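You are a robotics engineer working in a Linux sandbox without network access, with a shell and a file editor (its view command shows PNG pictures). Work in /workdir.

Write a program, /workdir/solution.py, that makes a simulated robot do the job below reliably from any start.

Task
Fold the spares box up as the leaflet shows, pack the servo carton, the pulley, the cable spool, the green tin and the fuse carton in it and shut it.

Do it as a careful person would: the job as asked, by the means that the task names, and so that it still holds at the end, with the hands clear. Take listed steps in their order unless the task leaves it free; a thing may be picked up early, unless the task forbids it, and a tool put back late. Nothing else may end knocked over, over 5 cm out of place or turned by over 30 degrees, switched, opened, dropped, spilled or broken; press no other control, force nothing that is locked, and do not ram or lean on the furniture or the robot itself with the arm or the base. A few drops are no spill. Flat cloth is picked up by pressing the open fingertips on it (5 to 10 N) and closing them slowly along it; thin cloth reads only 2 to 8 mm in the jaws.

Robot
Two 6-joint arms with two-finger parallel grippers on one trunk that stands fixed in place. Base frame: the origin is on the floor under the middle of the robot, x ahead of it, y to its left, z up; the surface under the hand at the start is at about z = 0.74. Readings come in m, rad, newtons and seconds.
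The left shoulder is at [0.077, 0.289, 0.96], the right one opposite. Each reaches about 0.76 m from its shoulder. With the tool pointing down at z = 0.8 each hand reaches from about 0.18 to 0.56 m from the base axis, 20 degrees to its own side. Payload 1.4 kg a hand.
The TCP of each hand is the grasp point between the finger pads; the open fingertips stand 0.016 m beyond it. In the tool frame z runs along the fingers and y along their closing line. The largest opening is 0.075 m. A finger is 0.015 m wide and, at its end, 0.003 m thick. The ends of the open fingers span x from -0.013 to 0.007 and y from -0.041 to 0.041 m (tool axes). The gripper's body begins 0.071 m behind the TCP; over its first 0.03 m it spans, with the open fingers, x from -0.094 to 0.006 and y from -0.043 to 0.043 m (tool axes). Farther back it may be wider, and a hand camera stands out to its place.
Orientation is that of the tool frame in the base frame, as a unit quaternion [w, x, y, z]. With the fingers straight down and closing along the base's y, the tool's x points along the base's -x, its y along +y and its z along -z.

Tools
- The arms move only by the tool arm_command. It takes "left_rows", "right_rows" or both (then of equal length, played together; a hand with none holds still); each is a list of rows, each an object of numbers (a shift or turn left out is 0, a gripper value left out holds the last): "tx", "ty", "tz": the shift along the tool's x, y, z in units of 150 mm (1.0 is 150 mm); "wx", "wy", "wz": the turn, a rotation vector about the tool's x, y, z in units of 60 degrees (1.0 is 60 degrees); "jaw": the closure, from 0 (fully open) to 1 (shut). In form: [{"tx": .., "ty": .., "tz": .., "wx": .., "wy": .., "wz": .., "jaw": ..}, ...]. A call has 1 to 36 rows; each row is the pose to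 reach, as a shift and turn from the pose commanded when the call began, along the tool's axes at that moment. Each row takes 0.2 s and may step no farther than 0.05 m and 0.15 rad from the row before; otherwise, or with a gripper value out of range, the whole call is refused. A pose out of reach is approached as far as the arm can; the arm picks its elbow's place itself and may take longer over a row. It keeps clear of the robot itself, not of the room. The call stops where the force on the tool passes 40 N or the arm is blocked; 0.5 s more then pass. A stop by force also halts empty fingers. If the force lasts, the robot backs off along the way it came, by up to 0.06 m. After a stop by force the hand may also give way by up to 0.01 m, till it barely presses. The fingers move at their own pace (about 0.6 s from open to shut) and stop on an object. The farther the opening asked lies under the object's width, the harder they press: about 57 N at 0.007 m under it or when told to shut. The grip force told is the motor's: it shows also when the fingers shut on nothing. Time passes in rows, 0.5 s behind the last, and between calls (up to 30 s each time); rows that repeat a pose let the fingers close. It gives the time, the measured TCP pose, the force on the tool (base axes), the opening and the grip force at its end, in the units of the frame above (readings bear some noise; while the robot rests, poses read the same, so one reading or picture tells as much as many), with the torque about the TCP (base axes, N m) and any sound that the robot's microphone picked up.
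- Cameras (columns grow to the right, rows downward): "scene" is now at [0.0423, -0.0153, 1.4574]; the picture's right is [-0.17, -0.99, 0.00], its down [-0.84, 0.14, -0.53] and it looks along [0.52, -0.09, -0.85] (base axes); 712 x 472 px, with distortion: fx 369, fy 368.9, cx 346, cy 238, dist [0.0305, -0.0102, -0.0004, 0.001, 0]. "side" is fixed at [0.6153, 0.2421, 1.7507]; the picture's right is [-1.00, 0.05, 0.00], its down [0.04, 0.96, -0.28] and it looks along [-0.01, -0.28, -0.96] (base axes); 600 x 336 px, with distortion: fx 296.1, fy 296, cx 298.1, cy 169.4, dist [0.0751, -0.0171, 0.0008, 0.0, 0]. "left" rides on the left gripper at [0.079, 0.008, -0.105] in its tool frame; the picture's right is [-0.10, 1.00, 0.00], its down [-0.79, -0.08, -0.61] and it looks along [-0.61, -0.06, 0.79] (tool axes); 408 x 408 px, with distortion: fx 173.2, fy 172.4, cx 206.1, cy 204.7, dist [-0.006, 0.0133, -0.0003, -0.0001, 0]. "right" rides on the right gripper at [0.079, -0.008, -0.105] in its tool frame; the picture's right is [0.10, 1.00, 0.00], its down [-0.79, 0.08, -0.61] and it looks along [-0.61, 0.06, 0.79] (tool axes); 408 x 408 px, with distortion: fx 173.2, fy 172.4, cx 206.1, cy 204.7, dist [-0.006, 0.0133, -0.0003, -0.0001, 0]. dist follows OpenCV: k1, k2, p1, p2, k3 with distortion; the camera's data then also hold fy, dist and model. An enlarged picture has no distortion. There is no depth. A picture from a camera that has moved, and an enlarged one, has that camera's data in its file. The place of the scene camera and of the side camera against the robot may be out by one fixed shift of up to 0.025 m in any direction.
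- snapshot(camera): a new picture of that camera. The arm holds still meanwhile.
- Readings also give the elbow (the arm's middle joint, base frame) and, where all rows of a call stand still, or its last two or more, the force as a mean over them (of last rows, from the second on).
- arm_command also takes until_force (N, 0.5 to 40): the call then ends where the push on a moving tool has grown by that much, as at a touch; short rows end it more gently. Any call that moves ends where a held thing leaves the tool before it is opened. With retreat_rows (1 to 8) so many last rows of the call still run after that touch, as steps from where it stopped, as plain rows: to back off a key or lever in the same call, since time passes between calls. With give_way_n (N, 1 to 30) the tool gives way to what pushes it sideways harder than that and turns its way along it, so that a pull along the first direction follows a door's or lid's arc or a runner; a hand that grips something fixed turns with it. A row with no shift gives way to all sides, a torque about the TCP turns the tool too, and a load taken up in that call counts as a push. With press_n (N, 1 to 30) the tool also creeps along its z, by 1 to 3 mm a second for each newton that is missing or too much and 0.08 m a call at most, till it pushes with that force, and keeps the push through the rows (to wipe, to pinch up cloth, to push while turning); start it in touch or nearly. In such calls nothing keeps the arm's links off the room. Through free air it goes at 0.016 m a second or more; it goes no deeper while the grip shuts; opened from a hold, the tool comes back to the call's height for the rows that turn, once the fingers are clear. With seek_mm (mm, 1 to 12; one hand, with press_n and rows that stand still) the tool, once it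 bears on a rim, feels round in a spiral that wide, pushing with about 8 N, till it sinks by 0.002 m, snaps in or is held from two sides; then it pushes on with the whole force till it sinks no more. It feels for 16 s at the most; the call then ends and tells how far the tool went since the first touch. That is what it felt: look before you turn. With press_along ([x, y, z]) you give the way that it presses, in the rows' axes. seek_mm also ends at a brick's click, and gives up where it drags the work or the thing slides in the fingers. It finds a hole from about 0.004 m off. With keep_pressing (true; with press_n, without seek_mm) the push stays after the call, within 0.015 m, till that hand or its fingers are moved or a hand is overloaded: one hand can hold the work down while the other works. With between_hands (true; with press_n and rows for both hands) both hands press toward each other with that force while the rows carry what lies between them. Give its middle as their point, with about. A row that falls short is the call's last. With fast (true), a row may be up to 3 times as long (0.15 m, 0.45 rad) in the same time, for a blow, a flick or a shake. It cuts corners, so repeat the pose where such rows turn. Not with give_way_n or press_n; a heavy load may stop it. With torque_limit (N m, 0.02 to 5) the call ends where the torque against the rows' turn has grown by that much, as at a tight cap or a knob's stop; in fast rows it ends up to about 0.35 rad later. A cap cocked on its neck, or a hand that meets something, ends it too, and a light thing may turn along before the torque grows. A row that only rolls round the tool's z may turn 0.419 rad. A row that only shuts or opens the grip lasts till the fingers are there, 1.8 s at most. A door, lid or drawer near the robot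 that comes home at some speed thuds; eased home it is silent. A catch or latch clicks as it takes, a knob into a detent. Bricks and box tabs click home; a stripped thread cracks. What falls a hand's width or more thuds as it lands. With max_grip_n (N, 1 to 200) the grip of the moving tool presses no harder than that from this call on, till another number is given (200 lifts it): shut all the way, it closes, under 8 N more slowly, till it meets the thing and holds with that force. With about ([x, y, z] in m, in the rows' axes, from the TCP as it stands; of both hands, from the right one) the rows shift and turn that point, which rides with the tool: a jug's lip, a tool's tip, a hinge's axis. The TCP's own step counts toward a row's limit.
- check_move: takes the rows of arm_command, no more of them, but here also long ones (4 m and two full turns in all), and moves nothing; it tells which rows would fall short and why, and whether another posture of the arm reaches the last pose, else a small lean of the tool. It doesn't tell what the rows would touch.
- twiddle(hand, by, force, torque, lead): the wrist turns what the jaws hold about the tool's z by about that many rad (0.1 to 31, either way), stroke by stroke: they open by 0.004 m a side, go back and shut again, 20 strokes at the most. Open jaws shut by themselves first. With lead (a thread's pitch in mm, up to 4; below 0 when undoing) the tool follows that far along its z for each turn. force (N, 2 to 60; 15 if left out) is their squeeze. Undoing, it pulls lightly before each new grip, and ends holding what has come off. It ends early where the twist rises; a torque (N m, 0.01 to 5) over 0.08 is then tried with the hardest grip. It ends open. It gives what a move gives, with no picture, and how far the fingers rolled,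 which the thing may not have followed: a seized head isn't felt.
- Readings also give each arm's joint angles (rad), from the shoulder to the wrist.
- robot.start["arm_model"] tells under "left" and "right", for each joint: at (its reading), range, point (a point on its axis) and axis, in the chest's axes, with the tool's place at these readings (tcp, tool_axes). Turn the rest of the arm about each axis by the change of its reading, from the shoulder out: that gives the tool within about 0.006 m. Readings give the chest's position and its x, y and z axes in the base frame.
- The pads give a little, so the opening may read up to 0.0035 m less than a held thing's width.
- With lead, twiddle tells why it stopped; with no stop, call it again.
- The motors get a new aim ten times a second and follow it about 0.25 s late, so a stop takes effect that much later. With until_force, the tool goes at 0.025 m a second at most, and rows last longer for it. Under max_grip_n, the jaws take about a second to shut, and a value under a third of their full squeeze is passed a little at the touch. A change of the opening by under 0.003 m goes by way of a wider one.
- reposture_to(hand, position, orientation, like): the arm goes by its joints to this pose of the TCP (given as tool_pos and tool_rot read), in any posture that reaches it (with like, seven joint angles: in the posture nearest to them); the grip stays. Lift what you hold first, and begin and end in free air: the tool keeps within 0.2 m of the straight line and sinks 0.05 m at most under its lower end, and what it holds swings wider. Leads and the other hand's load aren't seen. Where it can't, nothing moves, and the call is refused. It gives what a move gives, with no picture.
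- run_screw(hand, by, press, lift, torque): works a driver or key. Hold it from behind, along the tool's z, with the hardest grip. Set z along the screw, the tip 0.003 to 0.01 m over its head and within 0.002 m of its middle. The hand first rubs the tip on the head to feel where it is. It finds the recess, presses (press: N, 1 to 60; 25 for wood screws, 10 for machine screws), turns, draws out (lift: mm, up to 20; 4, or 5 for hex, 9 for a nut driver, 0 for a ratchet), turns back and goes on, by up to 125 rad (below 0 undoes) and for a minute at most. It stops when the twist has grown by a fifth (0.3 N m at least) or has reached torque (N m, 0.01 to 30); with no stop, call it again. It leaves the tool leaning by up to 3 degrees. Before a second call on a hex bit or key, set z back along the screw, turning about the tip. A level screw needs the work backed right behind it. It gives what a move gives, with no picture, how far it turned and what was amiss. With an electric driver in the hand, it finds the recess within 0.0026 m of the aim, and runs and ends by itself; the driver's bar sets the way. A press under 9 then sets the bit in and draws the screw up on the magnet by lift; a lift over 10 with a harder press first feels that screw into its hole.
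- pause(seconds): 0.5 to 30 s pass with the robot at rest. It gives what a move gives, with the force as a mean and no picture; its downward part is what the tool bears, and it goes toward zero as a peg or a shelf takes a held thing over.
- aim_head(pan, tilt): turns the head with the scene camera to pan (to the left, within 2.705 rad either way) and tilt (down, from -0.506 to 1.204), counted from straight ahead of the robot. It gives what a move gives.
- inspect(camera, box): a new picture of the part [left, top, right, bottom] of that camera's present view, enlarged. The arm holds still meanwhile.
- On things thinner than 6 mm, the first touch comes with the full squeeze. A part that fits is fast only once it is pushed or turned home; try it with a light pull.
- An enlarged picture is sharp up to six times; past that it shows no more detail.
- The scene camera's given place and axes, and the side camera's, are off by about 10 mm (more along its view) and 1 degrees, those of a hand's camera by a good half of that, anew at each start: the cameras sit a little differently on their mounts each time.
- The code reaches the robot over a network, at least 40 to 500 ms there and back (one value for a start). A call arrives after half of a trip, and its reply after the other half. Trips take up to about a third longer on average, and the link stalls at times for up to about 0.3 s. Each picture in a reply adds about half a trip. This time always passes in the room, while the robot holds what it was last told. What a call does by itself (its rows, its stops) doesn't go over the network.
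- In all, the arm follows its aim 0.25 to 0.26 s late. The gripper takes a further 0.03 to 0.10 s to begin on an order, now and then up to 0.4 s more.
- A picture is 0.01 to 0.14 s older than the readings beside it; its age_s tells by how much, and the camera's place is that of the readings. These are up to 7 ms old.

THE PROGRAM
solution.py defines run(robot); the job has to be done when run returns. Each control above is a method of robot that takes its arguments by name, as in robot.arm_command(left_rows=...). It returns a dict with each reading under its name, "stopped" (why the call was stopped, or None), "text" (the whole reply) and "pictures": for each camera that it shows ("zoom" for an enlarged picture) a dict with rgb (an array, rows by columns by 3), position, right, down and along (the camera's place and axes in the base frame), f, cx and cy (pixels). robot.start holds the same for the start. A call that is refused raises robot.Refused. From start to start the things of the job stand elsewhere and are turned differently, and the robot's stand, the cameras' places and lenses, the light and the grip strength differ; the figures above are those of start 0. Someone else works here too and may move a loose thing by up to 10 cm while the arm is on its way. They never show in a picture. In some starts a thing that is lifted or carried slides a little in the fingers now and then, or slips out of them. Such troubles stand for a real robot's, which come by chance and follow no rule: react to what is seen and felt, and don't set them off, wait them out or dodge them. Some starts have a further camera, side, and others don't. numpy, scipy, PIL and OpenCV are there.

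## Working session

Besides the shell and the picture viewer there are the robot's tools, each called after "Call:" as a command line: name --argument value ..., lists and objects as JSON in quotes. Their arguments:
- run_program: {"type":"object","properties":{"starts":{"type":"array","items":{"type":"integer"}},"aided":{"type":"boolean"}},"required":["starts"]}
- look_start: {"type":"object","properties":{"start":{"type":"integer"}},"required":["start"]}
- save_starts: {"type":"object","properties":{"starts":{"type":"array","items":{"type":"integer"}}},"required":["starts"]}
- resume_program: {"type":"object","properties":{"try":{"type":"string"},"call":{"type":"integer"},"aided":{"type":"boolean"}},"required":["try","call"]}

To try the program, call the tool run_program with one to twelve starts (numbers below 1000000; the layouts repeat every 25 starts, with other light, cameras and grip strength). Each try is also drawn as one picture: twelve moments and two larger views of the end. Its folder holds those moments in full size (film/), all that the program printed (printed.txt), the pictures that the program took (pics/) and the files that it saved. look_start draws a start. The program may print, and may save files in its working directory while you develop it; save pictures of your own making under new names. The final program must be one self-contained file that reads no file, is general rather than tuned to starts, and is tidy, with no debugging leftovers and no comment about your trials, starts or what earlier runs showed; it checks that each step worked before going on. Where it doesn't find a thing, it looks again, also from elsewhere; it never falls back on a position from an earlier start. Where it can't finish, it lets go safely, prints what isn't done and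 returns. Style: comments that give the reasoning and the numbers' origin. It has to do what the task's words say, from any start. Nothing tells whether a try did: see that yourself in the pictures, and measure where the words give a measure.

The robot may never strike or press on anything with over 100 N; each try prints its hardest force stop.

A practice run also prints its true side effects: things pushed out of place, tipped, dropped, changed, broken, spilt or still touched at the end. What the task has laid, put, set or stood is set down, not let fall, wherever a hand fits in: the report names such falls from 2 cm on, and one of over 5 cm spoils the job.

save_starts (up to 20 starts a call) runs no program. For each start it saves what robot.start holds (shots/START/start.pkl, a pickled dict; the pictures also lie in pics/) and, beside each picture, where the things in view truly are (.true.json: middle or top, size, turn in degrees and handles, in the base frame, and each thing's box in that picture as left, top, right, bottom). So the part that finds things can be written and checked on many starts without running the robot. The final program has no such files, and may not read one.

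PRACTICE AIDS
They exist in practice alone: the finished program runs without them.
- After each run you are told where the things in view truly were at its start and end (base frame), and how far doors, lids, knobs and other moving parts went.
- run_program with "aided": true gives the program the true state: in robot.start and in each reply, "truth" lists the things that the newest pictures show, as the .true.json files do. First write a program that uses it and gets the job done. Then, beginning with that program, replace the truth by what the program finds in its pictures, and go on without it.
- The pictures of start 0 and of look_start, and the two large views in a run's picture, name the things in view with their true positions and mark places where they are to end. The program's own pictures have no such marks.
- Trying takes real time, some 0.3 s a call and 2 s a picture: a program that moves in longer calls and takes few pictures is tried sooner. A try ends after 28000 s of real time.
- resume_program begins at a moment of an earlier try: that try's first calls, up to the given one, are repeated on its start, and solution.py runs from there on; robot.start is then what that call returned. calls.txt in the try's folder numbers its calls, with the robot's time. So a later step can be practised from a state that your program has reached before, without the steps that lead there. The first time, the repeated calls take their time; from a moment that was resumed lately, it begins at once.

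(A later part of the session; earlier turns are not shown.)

```bash
cd /workdir/dev; cat p6_fold.py p8_pack.py
```

```text
# ---------------------------------------------------------------- ways to fold
# A crease keeps half of a brief bend, and 0.6 of it once it has been held for SET seconds.
SET, KEPT = 12.0, 0.585
SIDES = ('left side', 'right side')
# The opening with which the fingers go down astride a wall.
ASTRIDE = 30.0
COMPASS = [np.array([cos(a), sin(a), 0.0]) for a in range(0, 360, 45)]


def leant(direction, deg):
    """The turn that leans an upright hand this far towards a level direction."""
    return rot(cross(UP, direction), deg)


def leans(*degrees):
    return [(0, EX)] + [(deg, direction) for deg in degrees for direction in COMPASS]


class Straddle:
    """Hand poses for folding a flap that lies on the table, with one hand.

    The inner fingertip pins the card 'inset' mm inside the crease and the outer pad holds the
    flap's edge. Tilting the hand about the inner tip lifts the edge; nothing has to get under it.
    """

    def __init__(self, name, along, flip, pitch, inset, box=np.eye(4), press=21.0):
        self.name, self.along, self.flip, self.pitch, self.inset, self.press = name, along, flip, pitch, inset, press
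        _, point, away, _ = PANELS[name]
        out = np.array([*away, 0.0])
        self.frame = box @ pose(np.array([*point, 0.0]) + along * np.abs(cross(UP, out)), np.column_stack([out, cross(UP, out), UP]))

    def moved(self, inset, box):
        return Straddle(self.name, self.along, self.flip, self.pitch, inset, box, self.press)

    def closed(self, tilt):
        """The flap lies flat against the outer pad, at 90 degrees more than the tilt."""
        return self.key(tilt, self.inset * cos(tilt) + 1.5, self.inset * cos(tilt) - 2)

    def over(self, angle, press=None):
        """The outer tip, halfway up the flap's back, presses it over to this angle."""
        r = self.inset / 2
        x, z = self.inset + r * cos(angle) + 1.5 * sin(angle), r * sin(angle) - 1.5 * cos(angle) - 1.5
        return self.key(math.degrees(math.atan2(z, x)), math.hypot(x, z), math.hypot(x, z) - 1.5, press)

    def key(self, tilt, opening, jaw=None, press=None, above=0.0, shove=0.0):
        """The inner tip stays put when the fingers stand 'opening' apart; jaw is what is asked of them."""
        F = self.frame
        pin = apply(F, [-self.inset, 0, CARD + 5 * abs(sin(self.pitch)) + 3 * sin(max(tilt, 0)) + above])
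        R = F[:3, :3] @ rot(-EY, tilt) @ rot(EX, self.pitch) @ axes(-UP, [0, self.flip, 0])
        middle = pin + F[:3, :3] @ [cos(tilt), 0, sin(tilt)] * opening / 2
        return Key(pose(middle, R), opening if jaw is None else jaw, -(self.press if press is None else press) * UP - shove * F[:3, 0], at=pin)


def straddles(name, alongs, inset, tilt, length=None):
    for (k, along), flip, pitch in itertools.product(enumerate(alongs), (1, -1), (0, -10, 10, -20, 20)):
        s = Straddle(name, along, flip, pitch, inset)
        keys = [s.key(0, 75, above=70), s.key(-3, 75), s.key(30, 60), s.key(tilt, 20)]
        yield Way(keys + ([s.moved(length, np.eye(4)).over(120)] if length else []), 0.4 * abs(pitch) + k, straddle=s)


def wall_grips(names, pitches, ys=(0, -30, 30), z=22.0):
    for name, flip, pitch, y in itertools.product(names, (1, -1), pitches, ys):
        yield pose([PANELS[name][1][0], y, z], rot(EX, pitch) @ axes(-UP, [0, flip, 0])), pitch, y


def holds(spots, sides, ys, z=22.0):
    """Ways to hold the box down: shut fingers on one of these spots, or a grip on one of these sides.

    An arm that leans far out is too soft for the full press.
    """
    for (k, spot), (deg, direction) in itertools.product(enumerate(spots), leans(18, 32, 44)):
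        for roll, press in itertools.product((0, 50, -50) if deg else range(0, 360, 45), {0: [17], 18: [17], 32: [17, 11], 44: [11]}[deg]):
            R = leant(direction, deg) @ axes(-UP, rot(UP, roll) @ direction)
            key = Key(pose([*spot, CARD + 5 * sin(deg)], R), 0, -press * UP)
            yield Way([key.raised(80), key], 0.05 * deg + 0.3 * k + (17 - press) / 2)
    for (G, pitch, y), press in itertools.product(wall_grips(sides, (0, -15, 15, -30, 30, -42, 42), ys, z), (14, 8)):
        key = Key(G, ASTRIDE, -press * UP)
        yield Way([key.raised(70), key], 1 + 0.04 * abs(pitch) + (14 - press) / 3)


EAR_BEND = {-1: 142.0, 1: 163.0}


def ear_keys(name, rest, lean, rolls, steps):
    """Shut fingers push an ear round its crease; the side wall rests at 'rest' degrees.

    A push near the crease would tip the side inwards till the ear jams on the card below, so it
    lands 17 mm from the ear's end. Also returns how far the fingers overhang the ear on the whole.
    """
    side, (_, y), (_, away), outline = PANELS[name]
    across = PANELS[side][2][0]
    spot = [across * (HALF_W + 23), away * (max(abs(p[1]) for p in outline) - 17), CARD / 2]
    keys, overhang = [], []
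    for part in np.linspace(0, 1, steps + 1):
        angle, roll = -20 + part * (EAR_BEND[away] + 20), rolls[0] + part * (rolls[1] - rolls[0])
        R = lean @ axes(-UP, [across * sin(roll), -away * cos(roll), 0])
        # The push stands the side upright as it goes.
        E = panel_poses({side: np.interp(angle, [0, 60], [rest, max(rest, 87)]), name: angle})[name]
        push, nose = unit(E[:3, 2] * [1, 1, 0]), NOSE @ R.T
        low = nose[nose[:, 2] <= 16]
        lead = (low @ push).max()
        touch = np.average(low, axis=0, weights=np.exp(low @ push - lead)) * [1, 1, 0]
        touch += push * (lead - touch @ push)
        overhang.append((lead - (nose[:8] @ push).max()) / 16)
        keys.append(Key(pose(apply(E, spot) - touch - push * CARD / 2, R), 0, push * max(angle, 0) / EAR_BEND[away]))
    return keys, max(overhang[0] / 2.5, overhang[1] / 1.6, *overhang[2:])


def ear_pushes(name, rest):
    wall = box_points({PANELS[name][0]: 88}, [n for n in PANELS if n != PANELS[name][0]])
    for (deg, direction), first, turn in itertools.product(leans(14, 28), range(-140, 121, 20), (0, 45, 90)):
        lean, rolls = leant(direction, deg), (first, first + turn)
        keys, overhang = ear_keys(name, rest, lean, rolls, 4)
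        if overhang < 0.38 and wall.query(np.concatenate([apply(key.T, NOSE) for key in keys]))[0].min() > 6:
            yield Way([keys[0].raised(60), *keys, keys[3].raised(60)], 0.1 * deg + 0.02 * turn + 15 * overhang, lean=lean, rolls=rolls)


# The front wall, its top and the inner wall are three creases in a row, and whichever bears the
# largest moment takes all the bend. These paths come from a static model of that. A row gives a
# fingertip's y and z, the force (y, z) needed there, the hand's outward lean and its opening.
# RAISE is for the outer pad, which drags the edge upwards so that the front wall's crease goes first.
RAISE = [(-179, 5, 0, 0, 0, 66), (-168, 6, 1, 1, 0, 66), (-158, 20, 2, 3, 0, 60), (-143, 38, 2.5, 3, 0, 50),
         (-123, 55, 3, 3, 0, 40), (-99, 67, 3, 2, 0, 34), (-72, 70, 3, 0, 0, 30)]
# ROLL is for the inner tip. It keeps pushing inwards till the outer finger is low enough to catch the
# front wall, which the lean brings about sooner; then both go down astride the doubled wall.
ROLL = [(-154, 66, 0, 0, 0, 10), (-110, 76, 1, 0, 0, 40), (-76, 79, 2, -1, 6, 52), (-48, 73, 1, -2, 12, 52),
        (-37, 60, 1, -4, 12, 56), (-35, 50, 0, -6, 12, 58), (-44, 44, -1, -8, 12, 56), (-45, 36, -1, -10, 12, 46),
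        (-44, 28, 0, -10, 8, 37), (-46, 19, 0, -8, 4, 32), (-66.6, 15, 0, 0, 0, 10)]
# Once they have been bent, top and inner wall point inwards by themselves, and ROLL starts lower.
ROLL_AGAIN = [(-62, 84, 0, 0, 15, 62), (-58, 54, 0, -1, 15, 62), (-45, 47, 1, -3, 15, 56), (-40, 43, 1, -6, 13, 46), *ROLL[7:]]


def front_keys(path, x, flip, pitch):
    keys = []
    for y, z, fy, fz, lean, jaw in path:
        R = rot(EX, lean) @ rot(EY, pitch) @ axes(-UP, [flip, 0, 0])
        tip, inward = np.array([x, y, z + 5 * abs(sin(pitch))]), R[:, 1] * np.sign(R[1, 1])
        keys.append(Key(pose(tip + inward * (jaw / 2 if path is RAISE else -jaw / 2 - 1.5), R), jaw, [0, fy, fz], at=tip))
    return keys


def front_ways():
    for x, flip, pitch in itertools.product((0, -35, 35, -65, 65), (1, -1), (0, -10, 10, -20, 20)):
        up, over = front_keys(RAISE, x, flip, pitch), front_keys(ROLL, x, flip, pitch)
        yield Way([up[0].raised(60), up[0], up[-1], over[0].raised(30), over[0], over[5], over[-1], over[-1].raised(70)],
                  0.03 * abs(x) + 0.3 * abs(pitch), shape=(x, flip, pitch))


def top_presses():
    """Shut fingers on the wall top, which drives the inner wall's tabs into their slots."""
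    for x, (deg, direction), roll in itertools.product((0, -45, 45), leans(15), range(0, 360, 45)):
        key = Key(pose([x, -73, 47 + 5 * sin(deg)], leant(direction, deg) @ axes(-UP, [cos(roll), sin(roll), 0])), 0, -20 * UP)
        # The fingers' 10 mm long ends are surest to meet the 9 mm wide top if they lie across it.
        yield Way([key.raised(45), key], 0.03 * abs(x) + 0.3 * deg + 2 * abs(cos(roll)))


def top_holds():
    """Ways to hold the box down by the front wall's top, leaning out of the lid's way."""
    for x, deg, direction, roll in itertools.product((-60, 0, 60), (20, 32, 44), COMPASS[4:] + COMPASS[:1], range(0, 360, 45)):
        R = leant(direction, deg) @ axes(-UP, rot(UP, roll) @ direction)
        ends = NOSE[:8] @ R.T
        lowest = np.average(ends, axis=0, weights=np.exp(-ends[:, 2]))
        key = Key(pose([x, -72.5, 47] - lowest, R), 0, [0, 1.5, -12])
        yield Way([key.raised(50), key], 0.05 * deg + 2 * abs(R[1, 1]))


def slide_grips(angles, pitches, ys):
    """Ways to take the box along: by a side wall, or under the open fingertips while it has none."""
    tip = angles.get('floor', 0)
    names = [name for name in SIDES if angles.get(name, 0) > 55]
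    keys = [(Key(tipped(tip) @ G, ASTRIDE), 0.15 * abs(pitch - tip) + 0.03 * abs(y)) for G, pitch, y in wall_grips(names, tip + np.array(pitches), ys)]
    for y, direction, pitch in () if names else itertools.product((0, 170), COMPASS[::2], pitches):
        G = pose([0, y, CARD + 5 * abs(sin(pitch))], axes(-UP, direction) @ rot(EY, pitch))
        keys.append((Key(G, 75, -14 * UP), 0.15 * abs(pitch) + 0.02 * y))
    return Ways([Way([key.raised(70), key], cost) for key, cost in keys], box_points({}))


def viewpoints(spot, distance):
    """Ways for a hand camera to look at a spot, 12 degrees off the fingers' direction, where they hide nothing."""
    for (deg, direction), roll in itertools.product(leans(18, 36, 52), range(0, 360, 30)):
        R = leant(direction, deg) @ axes(-UP, [cos(roll), sin(roll), 0])
        sight = R @ [-sin(12), 0, cos(12)]
        yield Way([Key(pose(spot - distance * sight - R @ LENS, R), 75)], 30 * (1 + sight[2]))


def tipping(G, deg):
    """The key for a grip G on a side wall when the floor is tipped so far; the table takes the back crease's moment."""
    return Key(tipped(deg) @ G, 0, -UP * deg / 18, at=np.array([G[0, 3], 121.7, 0]))


def tips(turns, pitches):
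    """Ways to grip a side wall with the floor at the first of these angles, and to take it through the rest."""
    for G, pitch, y in wall_grips(SIDES, pitches):
        keys = [tipping(G, deg).with_jaw(30) for deg in turns]
        yield Way([keys[0].raised(70), *keys, keys[-1].raised(70)], 0.05 * abs(pitch - max(turns) / 2) + 0.03 * abs(y), G=G)


# The lid's rise (degrees from the table), how far from its far edge it is pushed, and how far the
# fingers stay behind the true arc. Sliding towards the hinge, they hold the box down by friction;
# staying behind, they draw the flap in past the front wall.
SHUT = [(30, 16, 0), (45, 16, 0), (60, 16, 0), (75, 16, 0), (90, 16, 0), (103, 18, 0), (115, 20, 0),
        (128, 25, 0), (140, 30, 2), (152, 35, 5), (162, 38, 8), (170, 38, 8), (176, 38, 4), (180, 38, 0)]
LET_GO = 8


def lid_angles(rise):
    return {'back': min(rise, 90), 'lid': max(rise - 90, 0)}


def shut_keys(path, x, roll, first, last):
    """Shut fingers push the lid over: with their side on its far edge, later with their tip on its face."""
    keys = []
    for rise, inset, behind in path:
        R = from_rotvec(np.radians(first + (last - first) * (rise - 30) / 150)) @ axes(-UP, [cos(roll), sin(roll), 0])
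        L = panel_poses(lid_angles(rise))['lid']
        nose, push = NOSE[NOSE[:, 2] >= -16], L[:3, 2]
        lead = nose @ R.T @ push
        touch = np.average(nose, axis=0, weights=np.exp(lead - lead.max()))
        spot = apply(L, [x, 266.5 - inset - touch[2], 0]) + behind * EY
        force = 2.0 * (push if rise > 90 else -EY / sin(rise)) * min(1, max(0, rise - 25) / 40)
        keys.append(Key(pose(spot - R @ touch, R), 0, force))
    return keys


def shut_ways():
    for x, roll, back, (deg, direction), (deg2, direction2) in itertools.product((-45, 0, 45), range(-180, 180, 30), (0,), leans(15, 30), leans(20)):
        first, last = deg * cross(UP, direction), deg2 * cross(UP, direction2)
        nose = NOSE @ (from_rotvec(np.radians(first)) @ axes(-UP, [cos(roll), sin(roll), 0])).T
        # At first the lid is nearly level, and a finger that overhangs its edge would only press it down.
        overhang = (nose[:8, 1].min() - nose[NOSE[:, 2] >= -20, 1].min()) / 20
        if overhang < 0.12:
            keys = shut_keys([(20, 16, 12), *SHUT[2::3], SHUT[-1]], x, roll, first, last)
            yield Way([keys[0].raised(70), *keys, keys[-1].raised(60)], 0.1 * deg + 0.1 * deg2, shape=(x, roll, first, last))


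EARS = tuple(f'{hand} {end} ear' for end in ('front', 'back') for hand in SIDE)
TUCKS = ('left wing', 'right wing', 'flap')
TUCK = {'left wing': (86, 165), 'right wing': (86, 165), 'flap': (86, 165)}
TIP_TURNS = (0, 38, 76, 40)
# The angles that each move is expected to leave; those of exactly 90 degrees are held by the tabs.
LEAVES = {**{name: {name: 80} for name in SIDES}, **{name: {name: 88} for name in EARS}, **{name: {name: 95} for name in TUCKS},
          'top': {'top': 25}, 'front': dict.fromkeys(('front', 'top', 'inner', *SIDES, *EARS[:2]), 90), 'tabs': {},
          'back': {'floor': 33, 'back': 0}, 'floor': {'floor': 0, 'back': 33}, 'lid': {'back': 90, 'lid': 90}}


def plan_step(name, angles):
    """The Step for a move when the box's creases stand at these angles."""
    walls, nothing = box_points(angles), box_points({})
    if name in SIDES:
        return Step(Ways(straddles(name, (0,), 24, 34, 45), box_points(angles, [name])), None, *[{**angles, name: a} for a in (0, 60, 120)])
    if name in EARS:
        side = PANELS[name][0]
        across, away = PANELS[side][2][0], PANELS[name][2][1]
        spots = [(-across * x, -away * y) for x, y in ((40, 30), (0, 30), (70, -10), (-40, 40))]
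        spots += [(x, y) for x in (-60, 60) for y in (-120, 110, 200)]
        return Step(Ways(ear_pushes(name, angles[side]), box_points(angles, [name])),
                    Ways(holds(spots, [s for s in SIDES if s != side], (0, -35, 35)), walls), angles)
    if name == 'top':
        return Step(Ways(straddles(name, (0, -25, 25, -92, 92), 19, 37), box_points(angles, ['top', 'inner'])), None, angles)
    if name == 'front':
        spots = [(x, y) for y in (35, 15, 50) for x in (0, -40, 40, -75, 75)]
        return Step(Ways(front_ways(), box_points(angles, ['front', 'top', 'inner', *EARS[:2]])),
                    Ways(holds(spots, SIDES, (35, 10)), walls), angles, {**angles, 'front': 70})
    if name == 'tabs':
        return Step(Ways(top_presses(), nothing), None, angles)
    if name == 'back':
        return Step(Ways(tips(TIP_TURNS, range(20, 61, 8)), nothing), None, *[{**angles, 'floor': a, 'back': 0} for a in TIP_TURNS[:3]])
    if name in TUCKS:
        alongs = (0, -40, 40) if name == 'flap' else (205, 220, 190)
        return Step(Ways(straddles(name, alongs, 32, 34, 37), box_points(angles, [name])), None, angles)
    if name == 'floor':
        return Step(Ways(tips((angles['floor'], 0), (0, 15, 30, 45)), nothing), None, angles, {**angles, **LEAVES[name]})
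    lids = [{**angles, **lid_angles(rise)} for rise in (33, 70, 100, 120, SHUT[LET_GO][0] + 4)]
    return Step(Ways(shut_ways(), nothing, 5), Ways(top_holds(), box_points(lids[2], also=lids[3:])), *lids)

    # ------------------------------------------------------------ packing

    def spy(self, hand, names, near, reach):
        """Looks for things in the hand camera's free view; returns those that it finds."""
        camera, picture = self.rig[hand].camera, self.rig.zoom(hand, FREE_VIEW)
        found = {}
        for name in names:
            T, score = find_thing(picture, camera, name, near, reach)
            log('   spy', name, ints([*T[:2, 3], yaw_of(T)]), round(score, 2))
            if score > 0.55:
                # On the bare table it stands lower than the plane that it was matched on.
                top = TABLE_Z + THINGS[name].size[2]
                T[:2, 3] += (T - camera)[:2, 3] * (TRAY_FLOOR - self.floor_under(T)) / (camera[2, 3] - top)
                found[name] = T
        return found, picture

    def in_box(self, T):
        return bool((np.abs(apply(inverse(self.box), T[:3, 3])[:2]) < (HALF_W, HALF_D)).all())

    def floor_under(self, T):
        on_tray = self.tray is not None and loaded_tray(self.tray).distance(T[:3, 3]) < 0
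        return TRAY_FLOOR if on_tray else CARD if self.in_box(T) else 0.0

    def find_things(self):
        """Finds the tray and all that isn't packed yet: on the tray, where it was last, and then all around."""
        missing = [name for name in THINGS if name not in self.packed]
        tray = on_table(550, 100, 0) if self.tray is None else self.tray
        spots = [tray[:3, 3], *(self.things[name][:3, 3] for name in missing if name in self.things and not self.floor_under(self.things[name])),
                 *apply(tray, [[0, 90, 0], [0, -90, 0]]), self.box[:3, 3], (tray + self.box)[:3, 3] / 2,
                 *(tray[:3, 3] + 190 * direction for direction in COMPASS[::2]), *(self.box[:3, 3] + 190 * direction for direction in COMPASS[::2])]
        for k, spot in enumerate(spots):
            try:
                hand = self.view(apply(inverse(self.box), spot), 260 if k else 340)
            except Failed:
                continue
            if not k:
                self.measure_tray(hand, tray)
            found = self.spy(hand, missing, spot, 250)[0]
            self.things.update(found)
            missing = [name for name in missing if name not in found]
            if not missing:
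                return
        raise Failed(f'the {missing[0]} cannot be found')

    def measure_tray(self, hand, near):
        tray = find_tray(self.rig.picture(hand), self.rig[hand].camera, near)
        log('   tray', tray is not None and ints([*tray[:2, 3], yaw_of(tray)]))
        if tray is not None:
            self.tray = tray
            self.room = self.room.having([loaded_tray(tray)])
        return tray is not None

    def surroundings(self, but=None):
        """What the fingers have to miss near a thing: the other things, the tray's rim and the box's walls."""
        prisms = [THINGS[name].prism(self.box @ self.packed[name] if name in self.packed else T) for name, T in self.things.items() if name != but]
        for k, sign in itertools.product((0, 1), (1, -1)) if self.tray is not None and but else ():
            prisms.append(Prism(self.tray @ pose(sign * np.eye(3)[k] * (TRAY[k] / 2 - 3)), np.where(np.arange(2) == k, 6, TRAY), TRAY_RIM))
        return prisms + [wall.within(self.box) for wall in WALLS]

    def box_seen_from(self, T):
        return cKDTree(apply(inverse(T) @ self.box, box_points(self.angles).data))

    def picks(self, name, shift=None):
        """The best way for each hand and kind of grasp, as (hand, kind) -> (score, way); or after a shift of the tray."""
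        T = self.things[name]
        if shift is None:
            ways = Ways(grasps(name, self.floor_under(T), T, self.surroundings(name)), self.box_seen_from(T))
        else:
            ways, T = Ways(grasps(name), box_points({})), pose(shift * (self.floor_under(T) == TRAY_FLOOR)) @ T
        found = {}
        for hand, arm in self.rig.arms.items():
            for way, margin in zip(ways.ways, ways.margins(arm.model, self.room.having([]), T[None])[0]):
                if margin >= TIGHT and margin - way.cost > found.get((hand, way.kind), [-np.inf])[0]:
                    found[hand, way.kind] = margin - way.cost, way
        return found

    def packing(self, name, shift=None):
        """The Step for setting a thing down in the box, from a grasp that is nearly as easy as the best."""
        picks, kinds = self.picks(name, shift), {}
        enough = min(10, max((score for score, _ in picks.values()), default=0) - 3)
        for (hand, kind), (score, _) in picks.items():
            if score >= enough:
                kinds.setdefault(kind, []).append(hand)
        return Step(Ways(drops(name, kinds, self.packed), box_points(self.angles)), None, self.angles)

    def tray_grip(self, shift, walls):
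        turned = self.tray[:3, :3].T @ shift
        things = [THINGS[name].prism(inverse(self.tray) @ T) for name, T in self.things.items() if name not in self.packed]
        return choose(self.rig, self.room.having([]), self.tray, Ways(rim_grips(turned, things), walls))

    def get_ready(self):
        """Finds the things, slides the box to where they can all go in, and draws the tray nearer if some are out of reach."""
        self.find_things()
        self.home = self.home if self.drawn else self.tray
        for name, T in self.things.items():
            # What has fallen into the box is left there if the fingers cannot get at it.
            if name not in self.packed and self.in_box(T) and not self.picks(name):
                self.packed[name] = inverse(self.box) @ T
                self.done.add(name)
        loose = {name: T for name, T in self.things.items() if name not in self.packed}
        if not loose or (self.packed and all(self.packing(name).choose(self.rig, self.room, self.box) for name in loose)):
            return
        slides = Slides(self.rig, self.room, self.box, self.angles, slide_grips(self.angles, (0, -30, 30), (0,)))
        lid, tried, best = plan_step('lid', self.angles), [], None
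        for shift in [np.zeros(3)] if self.tray is None else pulls(self.rig, self.room, self.tray, loose):
            if any(np.linalg.norm(shift - before) < 55 for before in tried):
                continue
            # Even the raised lid has to keep off the tray and its track, and off that of the hand on its rim.
            reserved = [Prism(pose(shift * part) @ self.tray, TRAY, 200) for part in (0, 0.5, 1) if self.tray is not None]
            if shift.any():
                grip = self.tray_grip(shift, box_points({}))
                if grip is None:
                    continue
                reserved.append(Sweep([self.tray @ key.T for key in grip.way.keys], 30))
            room = self.room.having(reserved=self.room.reserved + reserved)
            path, scores = best_place(self.rig, room, slides, [self.packing(name, shift) for name in loose], [lid], 0.004)
            log('pull', ints(shift), ints(scores))
            tried.append(shift)
            if scores.min() > (best[0] + 2 if best else -np.inf):
                best = scores.min(), shift, path, room
            if len(tried) == 5 or (best and best[0] > 10):
                break
        if best is None:
            raise Failed('the things and the box cannot be brought within reach of one hand')
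        _, shift, path, room = best
        self.slide(path)
        self.room = room
        if shift.any():
            self.draw_tray(shift)
            self.find_things()

    def draw_tray(self, shift):
        rig, choice = self.rig, self.tray_grip(shift, self.box_seen_from(self.tray))
        if choice is None:
            raise Failed('no hand can get at the tray')
        hand, keys = choice.hand, [key.within(self.tray) for key in choice.way.keys]
        log('== draw', hand, round(choice.score), ints(shift))
        self.park(other(hand))
        self.go(hand, keys[0])
        rig.move(hand, keys[1].raised(22), hold=1)
        rig.settle(hand)
        rig.move(hand, keys[1].raised(0), keys[1], step=6, hold=1)
        rig.grip(hand, 0, 6, max_grip_n=200)
        T(self, hand, 'rim')
        if not 1 < rig[hand].width < 12:
            raise Failed("the fingers missed the tray's rim")
        start, self.drawn = rig[hand].at, True
        stopped = rig.move(hand, *[key.with_jaw(0) for key in keys[2:4]], step=12, hold=1)
        if not stopped:
            rig.settle(hand, 4)
        T(self, hand, 'drawn')
        moved = pose((rig[hand].at - start)[:3, 3] * [1, 1, 0])
        self.things.update({name: moved @ T_ for name, T_ in self.things.items() if self.floor_under(T_) == TRAY_FLOOR})
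        self.tray = moved @ self.tray
        self.room = self.room.having([loaded_tray(self.tray)])
        rig[hand].trim = np.zeros(6)
        rig.move(hand, Key(rig[hand].at))
        self.let_go(hand, 30, 45)
        if stopped:
            raise Failed('the tray would not slide')

    def put_back_tray(self):
        for _ in range(4):
            seen = self.drawn and self.measure_tray(self.view(apply(inverse(self.box), self.tray[:3, 3]), 340), self.tray)
            if not self.drawn or (seen and np.linalg.norm((self.home - self.tray)[:3, 3]) < 18):
                self.drawn, self.room = False, self.room.having(reserved=[])
                return
            self.draw_tray((self.home - self.tray)[:3, 3])
        raise Failed('the tray is not back in its place')

    def pick(self, name, hand, kind):
        """Comes over a thing, follows it if it has been moved, and lifts it. Returns the grasp's key in the base frame."""
        rig, arm = self.rig, self.rig[hand]
        self.park(other(hand))
        for _ in range(4):
            before = self.things[name]
            way = self.picks(name).get((hand, kind), [0, None])[1]
            if way is None:
                raise Failed(f'the {name} is out of reach')
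            self.go(hand, way.keys[0].within(before))
            seen = self.spy(hand, [name], before[:3, 3], 130)[0].get(name)
            if seen is None:
                raise Failed(f'the {name} is not where it was')
            turn = wrap(2 * (yaw_of(seen) - yaw_of(before))) / 2
            self.things[name] = on_table(*seen[:2, 3], yaw_of(before) + turn)
            if np.linalg.norm((seen - before)[:2, 3]) < 14 and abs(turn) < 10:
                break
        else:
            raise Failed(f'the {name} does not stay put')
        key = way.keys[1].within(self.things[name])
        rig.move(hand, key.raised(32), hold=1)
        rig.settle(hand)
        rig.move(hand, key, step=10, hold=1)
        if arm.lag > 12:
            raise Failed(f'the fingers met something beside the {name}')
        rig.settle(hand)
        T(self, hand, 'at ' + name)
        # The heaviest thing needs about 2 N; 25 N is ample and doesn't crush a carton.
        rig.grip(hand, 0, 6, max_grip_n=25)
        T(self, hand, 'gripped')
        if abs(arm.width + 1.5 - kind[1]) > 5:
            raise Failed(f'the fingers missed the {name}')
        return key

    def set_down(self, hand, key, width):
        """Lowers the held thing to a key and 3 mm on, so that it stands before the fingers open."""
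        rig, arm = self.rig, self.rig[hand]
        rig.move(hand, key.raised(46).with_jaw(0), hold=1)
        rig.settle(hand)
        rig.move(hand, key.raised(-3).with_jaw(0), step=8, hold=1)
        T(self, hand, 'down')
        if abs(arm.width + 1.5 - width) > 6 or arm.at[2, 3] > key.T[2, 3] + 11:
            return False
        rig.grip(hand, key.jaw, 3, max_grip_n=200)
        rig.move(hand, key, key.raised(OVER), step=12, hold=1)
        return True

    def pack(self, name, choice):
        rig, hand, arm, way, thing = self.rig, choice.hand, self.rig[choice.hand], choice.way, THINGS[name]
        key, width = self.pick(name, hand, way.kind), way.kind[1]
        load = apply(inverse(key.T) @ self.things[name], at_height(loop(thing.size[:2], thing.round, 8), self.floor_under(self.things[name])))
        try:
            rig.move(hand, key.raised(OVER if self.in_box(key.T) else LIFT).with_jaw(0), step=12, hold=1)
            T(self, hand, 'lifted')
            for _ in range(3):
                planned = self.box
                if arm.width < width - 8:
                    break
                self.go(hand, way.keys[0].within(planned).with_jaw(0), load)
                self.refresh(hand)
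                if np.linalg.norm(apply(self.box, RIM[::100]) - apply(planned, RIM[::100]), axis=1).max() > 25:
                    continue
                if self.set_down(hand, way.keys[1].within(self.box), width):
                    self.packed[name] = way.place
                    T(self, hand, 'packed ' + where(self, name))
                    return
                rig.move(hand, way.keys[0].within(self.box).with_jaw(0), step=12, hold=1)
            raise Failed(f'the {name} could not be set down in the box')
        except Failed:
            if arm.width < 15:
                self.things[name] = on_table(*arm.at[:2, 3], 0)
                raise Failed(f'the {name} slipped out of the fingers') from None
            self.go(hand, key.raised(OVER).with_jaw(0), load)
            self.set_down(hand, key, arm.width + 1.5)
            raise
```

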